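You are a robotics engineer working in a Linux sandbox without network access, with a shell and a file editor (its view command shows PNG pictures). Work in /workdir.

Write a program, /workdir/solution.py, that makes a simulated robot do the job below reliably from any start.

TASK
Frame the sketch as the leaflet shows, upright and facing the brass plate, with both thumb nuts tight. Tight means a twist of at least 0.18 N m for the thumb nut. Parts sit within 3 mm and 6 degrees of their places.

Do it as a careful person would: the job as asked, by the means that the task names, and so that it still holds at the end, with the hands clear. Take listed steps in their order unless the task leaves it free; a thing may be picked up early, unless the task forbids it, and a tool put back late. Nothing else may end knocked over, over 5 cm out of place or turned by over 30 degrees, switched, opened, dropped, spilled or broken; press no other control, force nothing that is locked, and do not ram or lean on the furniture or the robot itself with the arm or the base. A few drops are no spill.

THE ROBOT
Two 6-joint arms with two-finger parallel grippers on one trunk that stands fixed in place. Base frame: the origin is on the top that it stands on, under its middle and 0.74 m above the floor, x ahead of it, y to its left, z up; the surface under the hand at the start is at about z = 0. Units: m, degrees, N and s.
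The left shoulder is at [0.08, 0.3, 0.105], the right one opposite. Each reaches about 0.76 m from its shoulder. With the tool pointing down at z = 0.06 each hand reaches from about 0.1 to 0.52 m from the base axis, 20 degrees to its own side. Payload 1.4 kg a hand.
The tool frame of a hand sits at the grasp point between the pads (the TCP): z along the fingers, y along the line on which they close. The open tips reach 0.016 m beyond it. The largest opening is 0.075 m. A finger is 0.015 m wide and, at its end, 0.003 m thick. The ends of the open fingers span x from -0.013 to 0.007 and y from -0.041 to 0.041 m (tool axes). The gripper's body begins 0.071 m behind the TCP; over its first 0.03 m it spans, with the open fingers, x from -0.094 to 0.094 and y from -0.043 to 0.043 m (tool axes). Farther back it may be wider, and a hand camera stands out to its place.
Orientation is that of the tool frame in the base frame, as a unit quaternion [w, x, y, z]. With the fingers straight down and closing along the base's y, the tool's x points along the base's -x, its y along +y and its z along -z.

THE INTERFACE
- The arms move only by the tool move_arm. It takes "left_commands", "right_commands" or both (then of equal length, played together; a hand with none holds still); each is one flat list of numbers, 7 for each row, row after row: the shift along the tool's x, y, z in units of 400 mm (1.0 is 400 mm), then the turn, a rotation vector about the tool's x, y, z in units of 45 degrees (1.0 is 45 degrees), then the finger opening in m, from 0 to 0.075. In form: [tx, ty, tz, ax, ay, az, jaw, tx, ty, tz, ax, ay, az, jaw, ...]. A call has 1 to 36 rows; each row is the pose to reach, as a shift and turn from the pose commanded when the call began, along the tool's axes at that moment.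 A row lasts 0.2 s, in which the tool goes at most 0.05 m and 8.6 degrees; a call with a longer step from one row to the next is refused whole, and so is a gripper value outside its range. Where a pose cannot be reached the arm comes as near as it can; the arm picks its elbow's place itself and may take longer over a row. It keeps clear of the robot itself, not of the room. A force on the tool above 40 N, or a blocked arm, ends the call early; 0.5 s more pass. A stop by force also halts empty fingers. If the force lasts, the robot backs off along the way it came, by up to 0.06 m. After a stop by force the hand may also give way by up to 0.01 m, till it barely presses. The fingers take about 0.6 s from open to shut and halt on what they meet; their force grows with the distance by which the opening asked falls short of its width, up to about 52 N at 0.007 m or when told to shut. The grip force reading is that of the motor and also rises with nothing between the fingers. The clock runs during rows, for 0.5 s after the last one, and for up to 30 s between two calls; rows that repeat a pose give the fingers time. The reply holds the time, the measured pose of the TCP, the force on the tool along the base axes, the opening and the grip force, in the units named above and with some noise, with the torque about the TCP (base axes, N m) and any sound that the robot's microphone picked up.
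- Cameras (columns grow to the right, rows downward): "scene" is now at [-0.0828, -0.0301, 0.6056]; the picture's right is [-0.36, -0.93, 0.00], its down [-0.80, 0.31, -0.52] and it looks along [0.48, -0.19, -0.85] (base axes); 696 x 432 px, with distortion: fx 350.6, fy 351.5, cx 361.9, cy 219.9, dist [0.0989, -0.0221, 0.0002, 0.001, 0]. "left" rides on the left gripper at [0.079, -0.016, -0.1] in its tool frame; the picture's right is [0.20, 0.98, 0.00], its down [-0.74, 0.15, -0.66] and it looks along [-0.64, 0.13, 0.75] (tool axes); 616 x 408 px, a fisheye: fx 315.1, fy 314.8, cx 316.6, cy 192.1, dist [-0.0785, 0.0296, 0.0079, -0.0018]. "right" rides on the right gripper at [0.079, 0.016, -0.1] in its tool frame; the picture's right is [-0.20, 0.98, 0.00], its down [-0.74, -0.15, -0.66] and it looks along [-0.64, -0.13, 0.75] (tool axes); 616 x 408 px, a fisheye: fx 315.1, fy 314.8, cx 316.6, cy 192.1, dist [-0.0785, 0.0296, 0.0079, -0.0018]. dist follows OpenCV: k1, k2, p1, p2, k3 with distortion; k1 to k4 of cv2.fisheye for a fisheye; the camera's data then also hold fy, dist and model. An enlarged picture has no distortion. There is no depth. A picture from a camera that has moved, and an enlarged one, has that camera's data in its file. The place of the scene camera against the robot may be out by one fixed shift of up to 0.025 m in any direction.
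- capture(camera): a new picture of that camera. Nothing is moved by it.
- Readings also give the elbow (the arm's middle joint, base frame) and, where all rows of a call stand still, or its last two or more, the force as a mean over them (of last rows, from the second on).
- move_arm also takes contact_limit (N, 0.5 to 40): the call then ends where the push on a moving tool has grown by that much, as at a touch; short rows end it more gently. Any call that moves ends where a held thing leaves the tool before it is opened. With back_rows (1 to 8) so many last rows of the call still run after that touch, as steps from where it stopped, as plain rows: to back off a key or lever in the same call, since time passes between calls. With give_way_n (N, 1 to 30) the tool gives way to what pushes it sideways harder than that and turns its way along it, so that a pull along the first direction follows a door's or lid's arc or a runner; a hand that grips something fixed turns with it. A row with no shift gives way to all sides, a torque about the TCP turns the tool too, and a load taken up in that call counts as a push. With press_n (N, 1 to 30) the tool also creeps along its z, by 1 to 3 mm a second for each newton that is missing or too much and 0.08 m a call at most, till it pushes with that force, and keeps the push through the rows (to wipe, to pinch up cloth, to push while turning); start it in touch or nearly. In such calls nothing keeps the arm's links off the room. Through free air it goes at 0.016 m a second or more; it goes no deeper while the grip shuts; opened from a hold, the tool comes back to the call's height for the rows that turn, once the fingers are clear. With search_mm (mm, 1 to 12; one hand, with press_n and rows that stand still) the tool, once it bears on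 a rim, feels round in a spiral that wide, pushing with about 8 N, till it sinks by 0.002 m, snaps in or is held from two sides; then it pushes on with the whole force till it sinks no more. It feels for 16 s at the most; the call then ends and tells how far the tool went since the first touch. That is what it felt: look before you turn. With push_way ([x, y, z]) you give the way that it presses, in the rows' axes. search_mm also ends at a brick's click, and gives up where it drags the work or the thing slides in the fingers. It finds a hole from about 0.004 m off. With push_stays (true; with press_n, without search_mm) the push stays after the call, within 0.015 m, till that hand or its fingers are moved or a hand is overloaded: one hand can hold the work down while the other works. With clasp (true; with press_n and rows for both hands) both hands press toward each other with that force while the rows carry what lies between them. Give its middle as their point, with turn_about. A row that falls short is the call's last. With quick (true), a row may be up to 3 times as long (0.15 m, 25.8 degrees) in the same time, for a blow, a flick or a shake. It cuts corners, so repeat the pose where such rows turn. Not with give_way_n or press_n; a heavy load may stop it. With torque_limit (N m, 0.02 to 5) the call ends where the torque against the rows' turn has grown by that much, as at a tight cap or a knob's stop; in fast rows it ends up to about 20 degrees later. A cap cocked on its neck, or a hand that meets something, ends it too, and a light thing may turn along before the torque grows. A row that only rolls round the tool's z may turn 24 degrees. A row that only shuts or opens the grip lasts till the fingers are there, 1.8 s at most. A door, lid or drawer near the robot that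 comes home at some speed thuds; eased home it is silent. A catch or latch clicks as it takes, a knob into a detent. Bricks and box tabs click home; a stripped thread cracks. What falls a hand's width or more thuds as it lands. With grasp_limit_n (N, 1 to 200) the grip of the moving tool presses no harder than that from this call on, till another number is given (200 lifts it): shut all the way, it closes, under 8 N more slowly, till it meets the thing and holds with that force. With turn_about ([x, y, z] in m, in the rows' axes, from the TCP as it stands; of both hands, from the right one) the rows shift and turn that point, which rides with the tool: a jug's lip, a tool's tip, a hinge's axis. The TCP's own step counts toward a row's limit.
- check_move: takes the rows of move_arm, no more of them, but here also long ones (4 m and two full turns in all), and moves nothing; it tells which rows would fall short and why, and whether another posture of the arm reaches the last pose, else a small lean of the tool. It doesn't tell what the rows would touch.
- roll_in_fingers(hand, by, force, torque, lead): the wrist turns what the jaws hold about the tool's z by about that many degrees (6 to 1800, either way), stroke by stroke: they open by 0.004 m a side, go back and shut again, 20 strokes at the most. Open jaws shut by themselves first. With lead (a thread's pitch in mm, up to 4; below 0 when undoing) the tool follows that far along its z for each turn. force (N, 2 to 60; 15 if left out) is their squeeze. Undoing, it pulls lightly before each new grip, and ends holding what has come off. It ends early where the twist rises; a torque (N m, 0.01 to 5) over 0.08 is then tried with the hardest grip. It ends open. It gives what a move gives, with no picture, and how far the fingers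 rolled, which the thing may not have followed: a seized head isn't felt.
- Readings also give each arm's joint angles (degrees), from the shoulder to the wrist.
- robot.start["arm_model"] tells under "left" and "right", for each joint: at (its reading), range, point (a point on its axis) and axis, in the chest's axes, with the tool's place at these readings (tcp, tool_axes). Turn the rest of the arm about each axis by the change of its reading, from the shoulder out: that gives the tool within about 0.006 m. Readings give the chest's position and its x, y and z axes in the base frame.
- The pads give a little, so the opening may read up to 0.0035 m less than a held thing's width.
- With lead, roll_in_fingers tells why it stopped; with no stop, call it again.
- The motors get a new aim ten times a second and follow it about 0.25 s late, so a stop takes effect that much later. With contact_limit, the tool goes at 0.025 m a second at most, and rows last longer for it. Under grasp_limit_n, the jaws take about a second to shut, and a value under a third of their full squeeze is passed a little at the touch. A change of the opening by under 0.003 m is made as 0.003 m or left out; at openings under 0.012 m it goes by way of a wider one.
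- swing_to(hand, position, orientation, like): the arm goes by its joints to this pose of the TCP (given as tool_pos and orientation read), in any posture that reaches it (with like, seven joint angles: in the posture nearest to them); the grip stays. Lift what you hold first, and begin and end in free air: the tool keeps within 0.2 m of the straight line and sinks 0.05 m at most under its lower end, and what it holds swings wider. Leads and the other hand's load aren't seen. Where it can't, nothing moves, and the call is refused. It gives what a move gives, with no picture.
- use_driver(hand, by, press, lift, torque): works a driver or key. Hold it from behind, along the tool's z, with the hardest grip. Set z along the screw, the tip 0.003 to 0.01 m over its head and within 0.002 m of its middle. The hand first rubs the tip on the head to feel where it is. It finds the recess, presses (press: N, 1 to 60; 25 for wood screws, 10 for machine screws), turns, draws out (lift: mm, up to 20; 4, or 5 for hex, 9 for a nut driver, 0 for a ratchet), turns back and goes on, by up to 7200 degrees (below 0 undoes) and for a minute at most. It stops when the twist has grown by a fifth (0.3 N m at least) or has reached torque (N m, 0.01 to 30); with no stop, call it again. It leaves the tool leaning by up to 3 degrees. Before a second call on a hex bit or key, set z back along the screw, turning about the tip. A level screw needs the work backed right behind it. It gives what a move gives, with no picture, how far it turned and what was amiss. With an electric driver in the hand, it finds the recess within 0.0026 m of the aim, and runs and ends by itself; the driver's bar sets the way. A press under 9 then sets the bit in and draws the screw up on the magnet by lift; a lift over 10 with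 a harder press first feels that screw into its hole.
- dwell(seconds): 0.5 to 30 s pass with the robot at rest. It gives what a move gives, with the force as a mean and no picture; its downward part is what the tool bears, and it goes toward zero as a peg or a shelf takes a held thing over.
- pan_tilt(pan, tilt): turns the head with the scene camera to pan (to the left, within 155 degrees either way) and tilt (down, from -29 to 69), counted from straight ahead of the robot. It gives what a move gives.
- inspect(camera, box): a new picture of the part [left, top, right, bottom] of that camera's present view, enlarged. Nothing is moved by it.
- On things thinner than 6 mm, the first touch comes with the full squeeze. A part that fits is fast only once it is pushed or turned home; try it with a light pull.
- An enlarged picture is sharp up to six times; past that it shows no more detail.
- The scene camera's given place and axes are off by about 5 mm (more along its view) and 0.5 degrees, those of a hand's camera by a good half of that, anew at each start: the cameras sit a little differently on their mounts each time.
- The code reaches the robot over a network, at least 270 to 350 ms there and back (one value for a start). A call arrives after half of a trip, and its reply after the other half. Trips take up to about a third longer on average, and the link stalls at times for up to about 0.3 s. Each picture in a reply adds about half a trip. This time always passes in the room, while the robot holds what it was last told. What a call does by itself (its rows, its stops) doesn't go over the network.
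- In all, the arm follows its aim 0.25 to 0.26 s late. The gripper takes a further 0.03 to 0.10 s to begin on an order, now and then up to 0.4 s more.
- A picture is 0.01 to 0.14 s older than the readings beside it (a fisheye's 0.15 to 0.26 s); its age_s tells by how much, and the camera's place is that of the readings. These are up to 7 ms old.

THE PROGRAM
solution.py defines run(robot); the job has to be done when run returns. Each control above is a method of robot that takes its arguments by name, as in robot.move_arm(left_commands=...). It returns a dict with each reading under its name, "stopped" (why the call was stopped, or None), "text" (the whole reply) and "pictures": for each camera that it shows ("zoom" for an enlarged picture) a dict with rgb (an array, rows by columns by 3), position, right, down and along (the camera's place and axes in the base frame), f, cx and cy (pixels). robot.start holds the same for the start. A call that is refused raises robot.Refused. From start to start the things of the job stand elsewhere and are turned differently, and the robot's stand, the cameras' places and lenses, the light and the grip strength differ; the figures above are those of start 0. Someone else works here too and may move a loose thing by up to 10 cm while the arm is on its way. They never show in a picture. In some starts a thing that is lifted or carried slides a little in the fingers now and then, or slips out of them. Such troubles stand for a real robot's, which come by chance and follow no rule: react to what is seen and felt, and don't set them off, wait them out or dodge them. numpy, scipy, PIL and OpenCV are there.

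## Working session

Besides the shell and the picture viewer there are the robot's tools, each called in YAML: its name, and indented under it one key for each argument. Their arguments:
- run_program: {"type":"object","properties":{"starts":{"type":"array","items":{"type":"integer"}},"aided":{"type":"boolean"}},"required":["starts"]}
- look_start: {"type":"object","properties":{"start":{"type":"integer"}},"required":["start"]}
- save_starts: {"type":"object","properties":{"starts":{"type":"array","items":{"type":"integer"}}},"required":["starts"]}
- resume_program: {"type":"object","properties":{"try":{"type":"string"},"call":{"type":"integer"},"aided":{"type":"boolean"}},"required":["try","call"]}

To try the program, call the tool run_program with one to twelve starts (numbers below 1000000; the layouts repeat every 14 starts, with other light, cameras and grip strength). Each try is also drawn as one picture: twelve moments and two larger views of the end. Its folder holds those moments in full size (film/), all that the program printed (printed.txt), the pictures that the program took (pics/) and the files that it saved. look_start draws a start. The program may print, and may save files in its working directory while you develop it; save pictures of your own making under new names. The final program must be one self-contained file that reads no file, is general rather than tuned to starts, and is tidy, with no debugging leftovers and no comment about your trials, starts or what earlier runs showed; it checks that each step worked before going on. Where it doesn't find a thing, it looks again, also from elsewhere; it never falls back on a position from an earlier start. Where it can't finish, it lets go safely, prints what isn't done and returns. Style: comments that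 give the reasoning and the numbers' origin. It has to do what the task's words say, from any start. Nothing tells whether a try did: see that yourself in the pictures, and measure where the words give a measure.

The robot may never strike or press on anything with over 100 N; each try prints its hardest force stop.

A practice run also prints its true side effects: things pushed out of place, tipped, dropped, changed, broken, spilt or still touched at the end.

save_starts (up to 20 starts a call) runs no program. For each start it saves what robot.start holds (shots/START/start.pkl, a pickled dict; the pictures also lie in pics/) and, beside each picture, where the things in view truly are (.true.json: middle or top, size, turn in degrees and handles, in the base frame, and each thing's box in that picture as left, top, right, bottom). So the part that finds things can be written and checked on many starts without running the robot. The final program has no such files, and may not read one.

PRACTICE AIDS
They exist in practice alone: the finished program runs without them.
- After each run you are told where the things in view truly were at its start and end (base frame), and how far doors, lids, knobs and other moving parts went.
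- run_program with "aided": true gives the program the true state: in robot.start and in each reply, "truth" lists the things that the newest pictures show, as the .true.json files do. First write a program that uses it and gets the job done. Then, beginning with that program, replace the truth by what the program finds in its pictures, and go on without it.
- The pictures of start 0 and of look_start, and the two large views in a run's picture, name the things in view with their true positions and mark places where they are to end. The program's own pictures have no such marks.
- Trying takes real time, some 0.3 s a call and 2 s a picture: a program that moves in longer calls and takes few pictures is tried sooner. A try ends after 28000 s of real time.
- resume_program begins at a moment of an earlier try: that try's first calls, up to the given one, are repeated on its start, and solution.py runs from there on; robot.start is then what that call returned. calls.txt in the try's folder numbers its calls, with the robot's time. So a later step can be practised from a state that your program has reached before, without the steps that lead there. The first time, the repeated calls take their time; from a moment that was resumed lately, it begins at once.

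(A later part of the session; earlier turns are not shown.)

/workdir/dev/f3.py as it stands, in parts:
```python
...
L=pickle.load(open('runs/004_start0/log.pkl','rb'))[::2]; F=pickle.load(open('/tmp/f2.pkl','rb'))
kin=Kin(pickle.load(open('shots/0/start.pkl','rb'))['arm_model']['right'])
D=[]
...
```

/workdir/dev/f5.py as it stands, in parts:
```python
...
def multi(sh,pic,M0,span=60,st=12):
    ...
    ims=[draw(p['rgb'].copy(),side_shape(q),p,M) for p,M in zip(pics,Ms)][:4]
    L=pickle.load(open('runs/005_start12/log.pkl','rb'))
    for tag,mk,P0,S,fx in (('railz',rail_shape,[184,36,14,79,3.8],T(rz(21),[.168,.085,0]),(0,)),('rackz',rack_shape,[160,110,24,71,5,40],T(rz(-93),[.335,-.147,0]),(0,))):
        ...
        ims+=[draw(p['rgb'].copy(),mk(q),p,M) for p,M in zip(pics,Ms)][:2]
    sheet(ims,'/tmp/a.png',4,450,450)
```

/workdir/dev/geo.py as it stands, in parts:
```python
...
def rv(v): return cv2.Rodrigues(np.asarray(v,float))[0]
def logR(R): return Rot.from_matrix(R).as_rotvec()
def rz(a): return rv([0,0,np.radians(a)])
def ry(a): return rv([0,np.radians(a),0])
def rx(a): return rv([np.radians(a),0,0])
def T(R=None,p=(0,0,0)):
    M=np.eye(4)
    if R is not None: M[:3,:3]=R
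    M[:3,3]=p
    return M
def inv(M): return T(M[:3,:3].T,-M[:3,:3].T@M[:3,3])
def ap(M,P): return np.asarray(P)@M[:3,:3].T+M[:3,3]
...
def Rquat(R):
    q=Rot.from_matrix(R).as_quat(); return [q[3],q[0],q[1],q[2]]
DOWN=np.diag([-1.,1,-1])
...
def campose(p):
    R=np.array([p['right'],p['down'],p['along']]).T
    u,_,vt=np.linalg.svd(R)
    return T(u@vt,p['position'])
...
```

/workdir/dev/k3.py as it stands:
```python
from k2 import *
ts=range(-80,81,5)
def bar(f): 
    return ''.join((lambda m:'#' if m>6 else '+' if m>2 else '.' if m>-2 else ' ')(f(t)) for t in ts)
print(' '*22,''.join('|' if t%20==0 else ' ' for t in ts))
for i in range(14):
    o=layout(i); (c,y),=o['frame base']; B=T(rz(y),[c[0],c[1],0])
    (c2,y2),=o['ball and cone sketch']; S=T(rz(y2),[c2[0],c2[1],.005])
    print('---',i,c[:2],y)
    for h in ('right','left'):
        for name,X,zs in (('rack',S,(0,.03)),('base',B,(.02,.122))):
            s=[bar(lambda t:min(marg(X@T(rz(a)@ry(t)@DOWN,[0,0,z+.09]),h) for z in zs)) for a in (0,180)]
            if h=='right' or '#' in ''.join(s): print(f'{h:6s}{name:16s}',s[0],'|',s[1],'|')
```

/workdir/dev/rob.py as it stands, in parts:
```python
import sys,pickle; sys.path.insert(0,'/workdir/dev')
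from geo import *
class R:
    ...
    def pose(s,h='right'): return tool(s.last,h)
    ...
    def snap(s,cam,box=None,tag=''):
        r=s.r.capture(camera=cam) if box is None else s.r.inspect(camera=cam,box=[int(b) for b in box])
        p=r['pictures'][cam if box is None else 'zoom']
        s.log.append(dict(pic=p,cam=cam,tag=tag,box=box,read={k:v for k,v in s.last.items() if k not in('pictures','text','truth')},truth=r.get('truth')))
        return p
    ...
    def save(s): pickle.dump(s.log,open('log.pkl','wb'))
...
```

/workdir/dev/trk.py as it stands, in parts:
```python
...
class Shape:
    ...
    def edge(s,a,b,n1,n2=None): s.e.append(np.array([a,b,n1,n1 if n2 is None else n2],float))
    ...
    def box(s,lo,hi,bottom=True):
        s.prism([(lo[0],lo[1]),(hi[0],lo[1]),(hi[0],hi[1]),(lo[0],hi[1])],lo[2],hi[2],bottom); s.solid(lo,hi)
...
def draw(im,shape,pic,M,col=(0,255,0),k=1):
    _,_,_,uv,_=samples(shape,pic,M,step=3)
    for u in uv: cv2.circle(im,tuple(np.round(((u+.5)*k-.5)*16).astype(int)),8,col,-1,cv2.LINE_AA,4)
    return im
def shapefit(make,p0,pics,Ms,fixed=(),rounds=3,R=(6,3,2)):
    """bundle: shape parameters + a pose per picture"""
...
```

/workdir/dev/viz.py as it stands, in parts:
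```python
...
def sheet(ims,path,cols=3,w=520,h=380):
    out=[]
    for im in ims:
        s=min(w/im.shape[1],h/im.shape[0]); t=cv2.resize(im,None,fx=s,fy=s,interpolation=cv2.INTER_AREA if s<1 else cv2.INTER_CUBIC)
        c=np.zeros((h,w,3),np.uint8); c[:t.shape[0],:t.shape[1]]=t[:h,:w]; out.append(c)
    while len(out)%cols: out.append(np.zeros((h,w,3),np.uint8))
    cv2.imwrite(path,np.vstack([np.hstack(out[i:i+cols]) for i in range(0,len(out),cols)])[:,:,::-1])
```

```bash
cd /workdir; python3 dev/k3.py
```

```text
                       |   |   |   |   |   |   |   |   |
--- 0 (0.248, -0.14) -89.0
right rack                            .+################ | ##############+.                  |
right base                                .++########### | ###########++..                   |
left  rack             ###########                       |                                   |
left  base             ###########                       |                                   |
--- 1 (0.252, -0.126) -91.0
right rack                           .+################# | ################+.                |
right base                               ..+############ | ############+..                   |
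left  rack             #########                         |                                   |
left  base             ###########                       |                                   |
--- 2 (0.167, -0.143) 97.0
right rack                                  .....        | ###############+                  |
right base               .+#######++.                    |                      ......       |
left  rack             ##########                        |                      ....         |
left  base                                               | ###########+                      |
--- 3 (0.219, -0.157) -75.0
right rack                     ...+++++++++++..          |          ...+++++++++++...        |
right base                                               |         .....                     |
left  rack             #########                         |                                   |
left  base             ###########                       |                                   |
--- 4 (0.195, -0.215) -91.0
right rack                 .+###############++..         |          ..+################+.    |
right base                                               |                                   |
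left  rack             ##                                |                                   |
left  base             #########                         |                                   |
--- 5 (0.241, -0.283) 177.0
right rack                          .+################## | +################+..              |
right base                                               |   .##########+.                   |
left  rack             ###########                       |                                   |
--- 6 (0.202, -0.179) -87.0
right rack                            ..++############## | #################+.               |
right base                                               |       .......                     |
left  rack             ###########                       |                                   |
left  base             ##########                        |                                   |
--- 7 (0.128, -0.119) 2.0
right rack                                               | ###############.                  |
right base                                               |                                   |
left  rack             ######                            |                        #####+.    |
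--- 8 (0.174, -0.122) -144.0
right rack                            ++################ | ###############+.                 |
right base                                               | +############+.                   |
left  rack             ###########                       |                                   |
left  base             +#+++.                            |                         .++###### |
--- 9 (0.098, -0.477) -154.0
right rack                      ..+++#########+++.       |        ..+++#######++++..         |
right base                                               |                                   |
left  rack             #####                             |                                   |
--- 10 (0.159, -0.002) -68.0
right rack                      .++#############++.      |       .++############+++.         |
right base                                               | #############+                    |
left  rack             ######                            |                                   |
left  base             #############+.                   |                                   |
--- 11 (0.384, -0.453) -105.0
right rack                            ..++#############. | ################+.                |
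right base                                               |                                   |
left  rack             ####                              |                                   |
--- 12 (0.201, -0.204) -89.0
right rack                          ..+################# | #################+.               |
right base                                               |                                   |
left  rack             #########                         |                                   |
left  base             #########                         |                                   |
--- 13 (0.19, -0.1) -99.0
right rack                         .++###############+   |   .+#############++..             |
right base                                               | +############+.                   |
left  rack             ###########                       |                                   |
left  base             ############.                     |                                   |
```

```bash
cd /workdir; cat > dev/ctl.py <<'EOF'
from rob import *
np.set_printoptions(suppress=True,linewidth=200,precision=2)
def fk(q,h='right'):
    M=T(rz(q[0]),[.06,.3 if h=='left' else -.3,.105])@T(ry(q[1]),[.02,0,0])@T(ry(q[2]),[0,0,.264])@T(ry(q[3]),[-.06,0,.245])
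    return M@T(rx(q[4]),[0,0,.074])@T(rz(q[5]))@T(None,[.044,0,.1663])
def ik(M,h='right'):
    R=M[:3,:3]; W=ap(M,[-.044,0,-.1663])-[.06,.3 if h=='left' else -.3,.105]
    q1=np.degrees(np.arctan2(W[1],W[0])); Q=rz(-q1)@R
    b=np.arcsin(-Q[1,2]); f=np.arctan2(Q[0,2],Q[2,2])%(2*np.pi); g=np.arctan2(Q[1,0],Q[1,1])
    r=np.hypot(W[0],W[1])-.02-.074*np.sin(f); z=W[2]-.074*np.cos(f); l1=.264;l2=np.hypot(.245,.06)
    c=(r*r+z*z-l1*l1-l2*l2)/(2*l1*l2)
    e=np.arccos(c); q2=np.arctan2(r,z)-np.arctan2(l2*np.sin(e),l1+l2*c); q3=e+np.arctan2(.06,.245)
    return np.r_[q1,np.degrees([q2,q3,f-q2-q3,b,g])]
class C(R):
    def swing(s,M):
        s.last=s.r.swing_to(hand='right',position=M[:3,3].tolist(),orientation=[float(x) for x in Rquat(M[:3,:3])]); s.cmd=M
    def qq(s): return ik(s.pose())
    def play(s,Ms,**kw):
        for i in range(0,len(Ms),36):
            rows=[]
            for M in Ms[i:i+36]:
                D=inv(s.cmd)@M; rows+=list(D[:3,3]/.4)+list(np.degrees(logR(D[:3,:3]))/45)+[s.jaw['right']]
            s.last=s.r.move_arm(right_commands=[float(v) for v in rows],**kw); s.cmd=M
            if s.last['stopped']: print('STOP',s.last['stopped'])
    def line(s,M,step=.01,hold=2,f=lambda M:M,frm=None):
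        A=s.cmd if frm is None else frm
        D=inv(A)@M; w=logR(D[:3,:3]); n=int(max(1,np.ceil(np.linalg.norm(D[:3,3])/step),np.ceil(np.degrees(np.linalg.norm(w))/5)))
        s.play([f(A@T(rv(w*k/n),D[:3,3]*k/n)) for k in list(range(1,n+1))+[n]*hold])
EOF
cat > solution.py <<'EOF'
import sys; sys.path.insert(0,'/workdir/dev')
from ctl import *
def run(robot):
    r=C(robot); rng=np.random.default_rng(1)
    M0=T(ry(-20)@DOWN,[.33,-.3,.18]); r.swing(M0); q0=ik(M0)
    data=[]
    # staircase in all joints
    for s in list(np.arange(0,3.1,.3))+list(np.arange(3,-3.1,-.3))+list(np.arange(-3,0.1,.3)):
        qc=q0+s*np.array([1,1,1,-1,1,1]); r.play([fk(qc)]*3); data.append(('stair',qc,r.qq()))
    r.play([fk(qc+2)]*2); data.append(('step',qc+2,r.qq()))
    for k in range(5): r.last=robot.dwell(seconds=1); data.append(('dwell',qc+2,r.qq()))
    # decaying dither
    for k in range(8):
        qc=q0+rng.uniform(-1.5,1.5,6); A=np.array([.5,.5,1.2,.8,.9,.9])
        r.play([fk(qc+A*a) for a in np.repeat([2,-1.7,1.45,-1.25,1.1,-1,.9,-.8,.7,-.6,.5,0],3)]); data.append(('dither',qc,r.qq()))
    pickle.dump(data,open('fr.pkl','wb'))
    for t,qc,q in data: print(t,qc-q0,q-qc)
    # pinch a rod and lift
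    off=np.array([-0.54,-0.52+.3,-0.22+.65,-3.41,-2.49,1.2])
    def cal(M): return fk(ik(T(None,[.0165,.0042,0])@M)-off)
    G=T(rz(0)@DOWN,[.2494,-.219,.10])
    r.swing(cal(T(ry(-10)@DOWN,[.24,-.219,.19]))); A=T(ry(-10)@DOWN,[.24,-.219,.19])
    r.line(T(None,[0,0,.03])@G,f=cal,frm=A); r.line(G,f=cal,frm=T(None,[0,0,.03])@G)
    r.snap('right'); r.jaw['right']=0; r.play([r.cmd]*6); print(r.last['right_width'],r.last['right_grasp_force'],r.last['right_contact_force'])
    A=G
    for d in ([0,-.02,0],[0,-.06,0],[0,-.1,0],[0,-.1,.01],[0,-.1,.03],[0,-.1,.05],[0,-.1,0]):
        B=T(None,d)@G; r.line(B,f=cal,frm=A,step=.005); A=B
        print(d,r.qq()-ik(r.cmd),r.last['right_contact_force'],r.last['right_torque'],r.last['right_width'],[(t['centre'],t['yaw'],t['tilt']) for t in r.r.capture(camera='scene')['truth'] if t['name']=='frame base'])
    r.jaw['right']=.05; r.play([r.cmd]*5); r.line(T(None,[0,0,.055])@A,f=cal,frm=A)
    r.save()
EOF
```

```text
(no output)
```

run_program:
  starts: [0]
  aided: true

```text
start 0: the program crashed; ended at 74 s after 51 calls; force stops 0; side effects: none; picture: runs/007_start0/film.png
truly, at the start (base frame, m): frame base middle [0.248, -0.14, 0.073], turned -89.0 degrees; frame side middle [0.163, -0.452, 0.051], turned -73.0 degrees; frame side middle [0.151, -0.144, 0.018], turned 126.0 degrees; ball and cone sketch middle [0.419, -0.072, 0.053], turned -84.0 degrees; window mount middle [0.379, -0.076, 0.053], turned -84.0 degrees; acrylic pane middle [0.34, -0.08, 0.053], turned -84.0 degrees; top rail middle [0.186, 0.103, 0.007], turned -9.0 degrees; thumb nut middle [0.113, -0.113, 0.009], turned -145.0 degrees; thumb nut middle [0.361, -0.305, 0.009], turned 15.0 degrees; manikin chest middle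 [0.351, 0.31, 0.05], turned -90.0 degrees; manikin forearm middle [0.281, 0.277, 0.052], turned -90.0 degrees; manikin forearm middle [0.281, 0.347, 0.052], turned -90.0 degrees; manikin thigh middle [0.351, 0.425, 0.05], turned -90.0 degrees; peg board middle [0.283, 0.35, 0.021], turned -90.0 degrees; manikin shin middle [0.288, 0.425, 0.05], turned -90.0 degrees; manikin upper arm middle [0.213, 0.313, 0.033], turned -90.0 degrees
truly, at the end (base frame, m): frame base middle [0.248, -0.14, 0.073], turned -89.0 degrees; frame side middle [0.163, -0.452, 0.051], turned -73.0 degrees; frame side middle [0.151, -0.144, 0.018], turned 126.0 degrees; ball and cone sketch middle [0.419, -0.072, 0.053], turned -84.0 degrees; window mount middle [0.379, -0.076, 0.053], turned -84.0 degrees; acrylic pane middle [0.34, -0.08, 0.053], turned -84.0 degrees; top rail middle [0.186, 0.103, 0.007], turned -9.0 degrees; thumb nut middle [0.113, -0.113, 0.009], turned -145.0 degrees; thumb nut middle [0.361, -0.305, 0.009], turned 15.0 degrees; manikin chest middle [0.351, 0.31, 0.05], turned -90.0 degrees; manikin forearm middle [0.281, 0.277, 0.052], turned -90.0 degrees; manikin forearm middle [0.281, 0.347, 0.052], turned -90.0 degrees; manikin thigh middle [0.351, 0.425, 0.05], turned -90.0 degrees; peg board middle [0.283, 0.35, 0.021], turned -90.0 degrees; manikin shin middle [0.288, 0.425, 0.05], turned -90.0 degrees; manikin upper arm middle [0.213, 0.313, 0.033], turned -90.0 degrees
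Traceback (most recent call last):
  File "solution.py", line 15, in run
    r.play([fk(qc+A*a) for a in np.repeat([2,-1.7,1.45,-1.25,1.1,-1,.9,-.8,.7,-.6,.5,0],3)]); data.append(('dither',qc,r.qq()))
    ~~~~~~^^^^^^^^^^^^^^^^^^^^^^^^^^^^^^^^^^^^^^^^^^^^^^^^^^^^^^^^^^^^^^^^^^^^^^^^^^^^^^^^^^
  File "/workdir/dev/ctl.py", line 23, in play
    s.last=s.r.move_arm(right_commands=[float(v) for v in rows],**kw); s.cmd=M
           ~~~~~~~~~~~~^^^^^^^^^^^^^^^^^^^^^^^^^^^^^^^^^^^^^^^^^^^^^^
Refused: row 4 steps farther than a row can; nothing moved
```

```bash
cd /workdir; cat runs/007_start0/printed.txt | awk '/stair/{ if (NR%2==0) next } {print}' | cut -c1-220 | sed -E 's/^(stair|step|dwell|dither) \[ *([-0-9.]+)[^]]*\]/\1 \2/'
```

```text
Traceback (most recent call last):
  File "solution.py", line 15, in run
    r.play([fk(qc+A*a) for a in np.repeat([2,-1.7,1.45,-1.25,1.1,-1,.9,-.8,.7,-.6,.5,0],3)]); data.append(('dither',qc,r.qq()))
    ~~~~~~^^^^^^^^^^^^^^^^^^^^^^^^^^^^^^^^^^^^^^^^^^^^^^^^^^^^^^^^^^^^^^^^^^^^^^^^^^^^^^^^^^
  File "/workdir/dev/ctl.py", line 23, in play
    s.last=s.r.move_arm(right_commands=[float(v) for v in rows],**kw); s.cmd=M
           ~~~~~~~~~~~~^^^^^^^^^^^^^^^^^^^^^^^^^^^^^^^^^^^^^^^^^^^^^^
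Refused: row 4 steps farther than a row can; nothing moved
```

```bash
cd /workdir; python3 - <<'EOF'
s=open('solution.py').read()
s=s.replace("np.repeat([2,-1.7,1.45,-1.25,1.1,-1,.9,-.8,.7,-.6,.5,0],3)","np.convolve(np.repeat([1.5,-1.4,1.3,-1.2,1.1,-1,.9,-.8,.7,-.6,.5,0],3),[.5,.5])[:36]")
open('solution.py','w').write(s)
EOF
```

```text
(no output)
```

run_program:
  starts: [0]
  aided: true

```text
start 0: the program ran to its end; ended at 173 s after 79 calls; force stops 0; side effects: none; picture: runs/008_start0/film.png
truly, at the start (base frame, m): frame base middle [0.248, -0.14, 0.073], turned -89.0 degrees; frame side middle [0.163, -0.452, 0.051], turned -73.0 degrees; frame side middle [0.151, -0.144, 0.018], turned 126.0 degrees; ball and cone sketch middle [0.419, -0.072, 0.053], turned -84.0 degrees; window mount middle [0.379, -0.076, 0.053], turned -84.0 degrees; acrylic pane middle [0.34, -0.08, 0.053], turned -84.0 degrees; top rail middle [0.186, 0.103, 0.007], turned -9.0 degrees; thumb nut middle [0.113, -0.113, 0.009], turned -145.0 degrees; thumb nut middle [0.361, -0.305, 0.009], turned 15.0 degrees; manikin chest middle [0.351, 0.31, 0.05], turned -90.0 degrees; manikin forearm middle [0.281, 0.277, 0.052], turned -90.0 degrees; manikin forearm middle [0.281, 0.347, 0.052], turned -90.0 degrees; manikin thigh middle [0.351, 0.425, 0.05], turned -90.0 degrees; peg board middle [0.283, 0.35, 0.021], turned -90.0 degrees; manikin shin middle [0.288, 0.425, 0.05], turned -90.0 degrees; manikin upper arm middle [0.213, 0.313, 0.033], turned -90.0 degrees
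truly, at the end (base frame, m): frame base middle [0.251, -0.25, 0.073], turned -89.0 degrees; frame side middle [0.163, -0.452, 0.051], turned -73.0 degrees; frame side middle [0.151, -0.144, 0.018], turned 126.0 degrees; ball and cone sketch middle [0.419, -0.072, 0.053], turned -84.0 degrees; window mount middle [0.379, -0.076, 0.053], turned -84.0 degrees; acrylic pane middle [0.34, -0.08, 0.053], turned -84.0 degrees; top rail middle [0.186, 0.103, 0.007], turned -9.0 degrees; thumb nut middle [0.113, -0.113, 0.009], turned -145.0 degrees; thumb nut middle [0.361, -0.305, 0.009], turned 15.0 degrees; manikin chest middle [0.351, 0.31, 0.05], turned -90.0 degrees; manikin forearm middle [0.281, 0.277, 0.052], turned -90.0 degrees; manikin forearm middle [0.281, 0.347, 0.052], turned -90.0 degrees; manikin thigh middle [0.351, 0.425, 0.05], turned -90.0 degrees; peg board middle [0.283, 0.35, 0.021], turned -90.0 degrees; manikin shin middle [0.288, 0.425, 0.05], turned -90.0 degrees; manikin upper arm middle [0.213, 0.313, 0.033], turned -90.0 degrees
.8  1.8 -1.8 -1.8] [-0.5  -0.32 -0.34  0.63 -0.36 -0.43]
stair [-1.5 -1.5 -1.5  1.5 -1.5 -1.5] [-0.13 -0.61 -0.6   0.5  -0.51 -0.56]
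stair [-1.2 -1.2 -1.2  1.2 -1.2 -1.2] [-0.38 -0.72 -0.37  0.55 -0.75 -0.71]
stair [-0.9 -0.9 -0.9  0.9 -0.9 -0.9] [-0.1  -0.61 -0.65  0.73 -0.36 -0.44]
stair [-0.6 -0.6 -0.6  0.6 -0.6 -0.6] [-0.44 -0.47 -0.6   0.71 -0.64 -0.67]
stair [-0.3 -0.3 -0.3  0.3 -0.3 -0.3] [-0.37 -0.75 -0.58  0.67 -0.66 -0.43]
stair [-0. -0.  0.  0. -0. -0.] [-0.26 -0.77 -0.48  0.52 -0.36 -0.43]
step [2. 2. 2. 2. 2. 2.] [-0.45 -0.29 -0.78 -0.42 -0.71 -0.86]
dwell [2. 2. 2. 2. 2. 2.] [-0.36 -0.33 -0.7  -0.45 -0.56 -0.67]
dwell [2. 2. 2. 2. 2. 2.] [-0.34 -0.26 -0.73 -0.38 -0.55 -0.65]
dwell [2. 2. 2. 2. 2. 2.] [-0.32 -0.28 -0.68 -0.4  -0.55 -0.63]
dwell [2. 2. 2. 2. 2. 2.] [-0.29 -0.35 -0.6  -0.42 -0.54 -0.6 ]
dwell [2. 2. 2. 2. 2. 2.] [-0.28 -0.29 -0.62 -0.35 -0.52 -0.48]
dither [ 0.04  1.35 -1.07  1.35 -0.56 -0.23] [ 0.09  0.07  0.09  0.16  0.08 -0.03]
dither [ 0.98 -0.27  0.15 -1.42  0.76  0.11] [ 0.08 -0.1   0.36 -0.02  0.31  0.17]
dither [-0.51  0.87 -0.59 -0.14 -1.1  -0.29] [ 0.13  0.11  0.32 -0.01  0.2   0.18]
dither [-0.89 -0.71  0.75 -0.66 -0.04  1.44] [ 0.07 -0.03  0.11  0.26  0.05  0.06]
dither [ 1.38  0.67  0.12 -0.67 -1.02  1.41] [0.03 0.21 0.28 0.12 0.13 0.16]
dither [ 0.05 -1.15  0.37  0.83  0.34  1.25] [ 0.18 -0.13  0.23  0.05  0.16  0.05]
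dither [-1.38  0.09 -0.12 -1.31  0.42  1.06] [0.19 0.1  0.18 0.09 0.15 0.09]
dither [ 0.28 -0.72  1.02  0.03  0.03  0.76] [0.1  0.1  0.05 0.19 0.19 0.16]
0.0052 51.7 [0.9, 0.1, 4.4]
[0, -0.02, 0] [ 1.26  0.21 -1.19  0.27 -2.12  1.75] [1.3, 4.7, 4.7] [-0.29, -0.18, 0.01] 0.0052 [([0.246, -0.144, 0.077], -88.0, 3)]
[0, -0.06, 0] [ 1.09  0.25 -1.13  0.21 -5.36  2.77] [1.4, 6.6, 3.2] [-0.1, 0.05, -0.16] 0.0052 [([0.25, -0.173, 0.082], -89.0, 6)]
[0, -0.1, 0] [ 1.21 -0.04 -0.87  1.01 -5.73  3.09] [0.5, 6.4, 5.7] [-0.06, 0.04, -0.14] 0.0052 [([0.251, -0.211, 0.083], -90.0, 7)]
[0, -0.1, 0.01] [ 0.32  0.27  1.06 -1.22 -0.    0.53] [-0.5, 1.3, -5.8] [-0.23, 0.03, -0.02] 0.0052 [([0.248, -0.238, 0.073], -88.0, 0)]
[0, -0.1, 0.03] [ 0.26  0.45  1.92 -2.39  1.95  0.29] [-3.4, 0.5, -9.3] [-0.52, -0.03, -0.01] 0.0052 [([0.249, -0.246, 0.084], -88.0, 2)]
[0, -0.1, 0.05] [ 0.27  0.37  2.11 -2.5   1.95  0.3 ] [-2.9, 0.9, -9.0] [-0.52, -0.06, 0.0] 0.0052 [([0.25, -0.246, 0.104], -88.0, 3)]
[0, -0.1, 0] [-0.42  0.31 -1.45  0.48  1.95 -0.76] [2.0, -4.2, 3.2] [0.6, 0.02, -0.04] 0.0052 [([0.251, -0.25, 0.073], -89.0, 0)]
```

```bash
cd /workdir; cat runs/008_start0/printed.txt | awk '/stair/{ if (NR%2==0) next } {print}' | cut -c1-220 | sed -E 's/^(stair|step|dwell|dither) \[ *([-0-9.]+)[^]]*\]/\1 \2/' | head -36
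```

```text
stair 0. [ 0.41 -0.47 -0.61  0.57 -0.06  0.53]
stair 0.6 [-0.01 -0.78 -0.56  0.46 -0.41 -0.16]
stair 1.2 [-0.48 -0.66 -0.68  0.69 -0.76 -0.68]
stair 1.8 [-0.21 -0.56 -0.72  0.75 -0.38 -0.44]
stair 2.4 [-0.3  -0.5  -0.81  0.76 -0.71 -0.46]
stair 3. [-0.33 -0.65 -0.67  0.58 -0.68 -0.46]
stair 2.7 [-0.06 -0.34 -0.34  0.23 -0.39 -0.19]
stair 2.1 [ 0.24  0.1   0.39 -0.47  0.05  0.37]
stair 1.5 [ 0.35  0.76  0.89 -0.58  0.62  0.61]
stair 0.9 [ 0.39  0.94  0.88 -0.4   0.81  0.59]
stair 0.3 [ 0.56  0.57  0.8  -0.41  0.82  0.73]
stair -0.3 [ 0.41  1.01  0.79 -0.5   0.83  0.56]
stair -0.9 [ 0.31  0.93  0.87 -0.49  0.72  0.45]
stair -1.5 [ 0.23  0.56  1.1  -0.64  0.49  0.42]
stair -2.1 [ 0.23  1.    0.81 -0.41  0.65  0.49]
stair -2.7 [ 0.45  0.85  0.97 -0.75  0.84  0.69]
stair -3. [ 0.43  0.81  0.96 -0.6   0.78  0.74]
stair -2.4 [-0.15  0.16  0.37 -0.08  0.19  0.16]
stair -1.8 [-0.5  -0.32 -0.34  0.63 -0.36 -0.43]
stair -1.2 [-0.38 -0.72 -0.37  0.55 -0.75 -0.71]
stair -0.6 [-0.44 -0.47 -0.6   0.71 -0.64 -0.67]
stair -0. [-0.26 -0.77 -0.48  0.52 -0.36 -0.43]
step 2. [-0.45 -0.29 -0.78 -0.42 -0.71 -0.86]
dwell 2. [-0.36 -0.33 -0.7  -0.45 -0.56 -0.67]
dwell 2. [-0.34 -0.26 -0.73 -0.38 -0.55 -0.65]
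dwell 2. [-0.32 -0.28 -0.68 -0.4  -0.55 -0.63]
dwell 2. [-0.29 -0.35 -0.6  -0.42 -0.54 -0.6 ]
dwell 2. [-0.28 -0.29 -0.62 -0.35 -0.52 -0.48]
dither 0.04 [ 0.09  0.07  0.09  0.16  0.08 -0.03]
dither 0.98 [ 0.08 -0.1   0.36 -0.02  0.31  0.17]
dither -0.51 [ 0.13  0.11  0.32 -0.01  0.2   0.18]
dither -0.89 [ 0.07 -0.03  0.11  0.26  0.05  0.06]
dither 1.38 [0.03 0.21 0.28 0.12 0.13 0.16]
dither 0.05 [ 0.18 -0.13  0.23  0.05  0.16  0.05]
dither -1.38 [0.19 0.1  0.18 0.09 0.15 0.09]
dither 0.28 [0.1  0.1  0.05 0.19 0.19 0.16]
```

```bash
mkdir -p /workdir/src; cd /workdir
cat > src/10_geometry.py <<'EOF'
# ---------------------------------------------------------------- poses
# Metres and radians throughout. A pose is a 4x4 matrix; most helpers take stacks of them.

MM, DEG = 1e-3, np.pi / 180
EX, EY, EZ = np.eye(3)


def pose(R=np.eye(3), p=(0, 0, 0)):
    M = np.eye(4)
    M[:3, :3], M[:3, 3] = R, p
    return M


def shift(x=0.0, y=0.0, z=0.0):
    return pose(p=(x, y, z))


def spin(axis, angle):
    """Turn about x, y or z (axis 0, 1, 2); the angle may be an array."""
    angle = np.asarray(angle, float)
    M = np.tile(np.eye(4), angle.shape + (1, 1))
    i, j = (axis + 1) % 3, (axis + 2) % 3
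    M[..., i, i] = M[..., j, j] = np.cos(angle)
    M[..., j, i] = np.sin(angle)
    M[..., i, j] = -M[..., j, i]
    return M


def inv(M):
    out = np.zeros_like(M)
    out[..., :3, :3] = np.swapaxes(M[..., :3, :3], -1, -2)
    out[..., :3, 3] = -np.einsum("...ji,...j->...i", M[..., :3, :3], M[..., :3, 3])
    out[..., 3, 3] = 1
    return out


def apply(M, points):
    """Points (n, 3) under one pose or under a stack of poses."""
    offset = M[:3, 3] if M.ndim == 2 else M[..., None, :3, 3]
    return np.asarray(points) @ np.swapaxes(M[..., :3, :3], -1, -2) + offset


def step(d):
    """The pose of a small move d = (shift, rotation vector)."""
    return pose(Rotation.from_rotvec(d[3:]).as_matrix(), d[:3])


def unstep(M):
    return np.r_[M[:3, 3], Rotation.from_matrix(M[:3, :3]).as_rotvec()]


def between(A, B, fractions):
    d = unstep(inv(A) @ B)
    return np.array([A @ step(d * f) for f in fractions])


def adjoint(M):
    """Takes small moves in the axes of M to moves in the axes that M is given in."""
    R, out = M[:3, :3], np.zeros((6, 6))
    out[:3, :3] = out[3:, 3:] = R
    out[:3, 3:] = np.cross(M[:3, 3], R.T).T
    return out


def on_table(x, y, yaw):
    return shift(x, y) @ spin(2, yaw)


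def heading(v):
    return np.arctan2(v[..., 1], v[..., 0])


def wrap(angle):
    return (angle + np.pi) % (2 * np.pi) - np.pi


def norm(v):
    return np.linalg.norm(v, axis=-1)


def box_corners(lo, hi):
    return np.array(list(itertools.product(*zip(lo, hi))), float)


# ---------------------------------------------------------------- the arm's geometry
# Link lengths and ranges are those of robot.start["arm_model"], with the joints renamed
# (turn, shoulder, elbow, wrist pitch, wrist yaw, roll) and the left arm's mirrored signs undone.

FOOT = {"left": (0.06, 0.3, 0.105), "right": (0.06, -0.3, 0.105)}
LINKS = [((0, 0, 0), 2), ((0.02, 0, 0), 1), ((0, 0, 0.264), 1),
         ((-0.06, 0, 0.245), 1), ((0, 0, 0.074), 0), ((0, 0, 0), 2)]
TCP = np.array([0.044, 0, 0.1663])
Q_LOW = np.array([-148, -88, 26, -88, -88, -118]) * DEG   # elbow: 12 degrees short of straight
Q_HIGH = np.array([148, 118, 175, 88, 88, 118]) * DEG
DOWN = spin(1, np.pi)                                     # fingers down, the camera toward -x


def link_frames(hand, q):
    """Frames of the six links and of the tool, (..., 7, 4, 4)."""
    q, M, frames = np.asarray(q), shift(*FOOT[hand]), []
    for i, (offset, axis) in enumerate(LINKS):
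        M = M @ shift(*offset) @ spin(axis, q[..., i])
        frames.append(M)
    return np.stack(frames + [M @ shift(*TCP)], -3)


def forward(hand, q):
    return link_frames(hand, q)[..., 6, :, :]


def inverse(hand, M):
    """Joint angles (elbow up) for tool poses; out of reach gives a straight elbow, which is out of range."""
    wrist = M[..., :3, 3] - M[..., :3, :3] @ TCP - FOOT[hand]
    turn = heading(wrist)
    R = spin(2, -turn) @ M
    pitch = np.arctan2(R[..., 0, 2], R[..., 2, 2]) % (2 * np.pi)
    yaw = np.arcsin(np.clip(-R[..., 1, 2], -1, 1))
    roll = np.arctan2(R[..., 1, 0], R[..., 1, 1])
    out = norm(wrist[..., :2]) - 0.02 - 0.074 * np.sin(pitch)
    up = wrist[..., 2] - 0.074 * np.cos(pitch)
    a, b = 0.264, np.hypot(0.245, 0.06)
    bend = np.arccos(np.clip((out ** 2 + up ** 2 - a * a - b * b) / (2 * a * b), -1, 1))
    shoulder = np.arctan2(out, up) - np.arctan2(b * np.sin(bend), a + b * np.cos(bend))
    elbow = bend + np.arctan2(0.06, 0.245)
    return np.stack([turn, shoulder, elbow, pitch - shoulder - elbow, yaw, roll], -1)


def range_left(q):
    """How far the tightest joint is from its end."""
    return np.minimum(q - Q_LOW, Q_HIGH - q).min(-1)


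def joint_axes(frames):
    return np.stack([frames[..., i, :3, axis] for i, (_, axis) in enumerate(LINKS)], -2)


def joint_twists(frames):
    """6x6: how each joint moves what lies beyond it, as a small move about the origin."""
    axes = joint_axes(frames)
    return np.hstack([np.cross(frames[:6, :3, 3], axes), axes]).T


def gravity_load(frames):
    """Rough torque of the arm's own weight on each joint (N m); only its trend matters."""
    places, axes = frames[..., :3, 3], joint_axes(frames)
    load = np.zeros(axes.shape[:-1])
    for link, mass in ((1, 1.4), (2, 1.0), (3, 0.8), (5, 0.9)):
        middle = (places[..., link, :] + places[..., link + 1, :]) / 2
        torque = np.cross(middle[..., None, :] - places[..., :link + 1, :], -9.81 * mass * EZ)
        load[..., :link + 1] += (torque * axes[..., :link + 1, :]).sum(-1)
    return load
EOF
cat > src/00_head.py <<'EOF'
"""Assembles the standing frame."""

import itertools

import cv2
import numpy as np
from scipy.ndimage import gaussian_filter1d
from scipy.spatial import ConvexHull
from scipy.spatial.transform import Rotation
EOF
cat > dev/build.py <<'EOF'
import glob,sys
code='\n\n'.join(open(f).read().rstrip('\n')+'\n' for f in sorted(glob.glob('/workdir/src/*.py')))
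open('/workdir/dev/main.py','w').write(code)
if 'final' in sys.argv: open('/workdir/solution.py','w').write(code)
EOF
cat > dev/f6.py <<'EOF'
import sys; sys.path.insert(0,'dev')
from f5 import *
L=pickle.load(open('runs/005_start12/log.pkl','rb'))
def sheet_shape(p,mount):
    W,Th,H,wx,z0,z1=np.array(p)/1000
    s=Shape(); s.box([-W/2,-Th/2,0],[W/2,Th/2,H]); s.solids=[np.array([[-W/2,-Th/2,z1],[W/2,Th/2,H]]),np.array([[-W/2,-Th/2,0],[-wx,Th/2,H]]),np.array([[wx,-Th/2,0],[W/2,Th/2,H]]),np.array([[-.1,-.1,-.1],[.1,.1,.02]])]
    if mount:
        P=[(-wx,z0),(wx,z0),(wx,z1),(-wx,z1)]
        for i in range(4): s.edge([P[i-1][0],-Th/2,P[i-1][1]],[P[i][0],-Th/2,P[i][1]],-Y)
    return s
def load(f):
    p=json.load(open(f+'.json')); p['rgb']=cv2.imread(f+'.png')[:,:,::-1].copy(); return p
P0=[140,3,96,49,17,79]; mk=lambda p:sheet_shape(p,1); pics=[];Ms=[]
for p,S in [(l['pic'],T(rz(-93)@rx(-3),[.335,-.147,.005])) for l in L if l['tag']=='rackz']+[(load('runs/002_start2/pics/012_zoom'),T(rz(-99)@rx(-3),[.37,-.074,.005]))]:
    M,i=multi(mk(P0),p,inv(campose(p))@S,75); print(i['inl']); pics.append(p);Ms.append(M)
q,Ms=shapefit(mk,P0,pics,Ms,fixed=(0,2),R=(10,6,4,3,2)); print(q)
ims=[draw(p['rgb'].copy(),mk(q),p,M) for p,M in zip(pics,Ms)]
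l=load('runs/002_start2/pics/009_zoom')
for i in (8,9): ims.append([l['pic']['rgb'] for l in L if l['tag'].endswith('z')][i])
sheet(ims,'/tmp/a.png',3,450,450)
EOF
python3 dev/f6.py
```

```text
0.8441558441558441
0.8516129032258064
0.8859060402684564
0.7602339181286549
[140.     2.84  96.    49.9   41.88  81.63]
```

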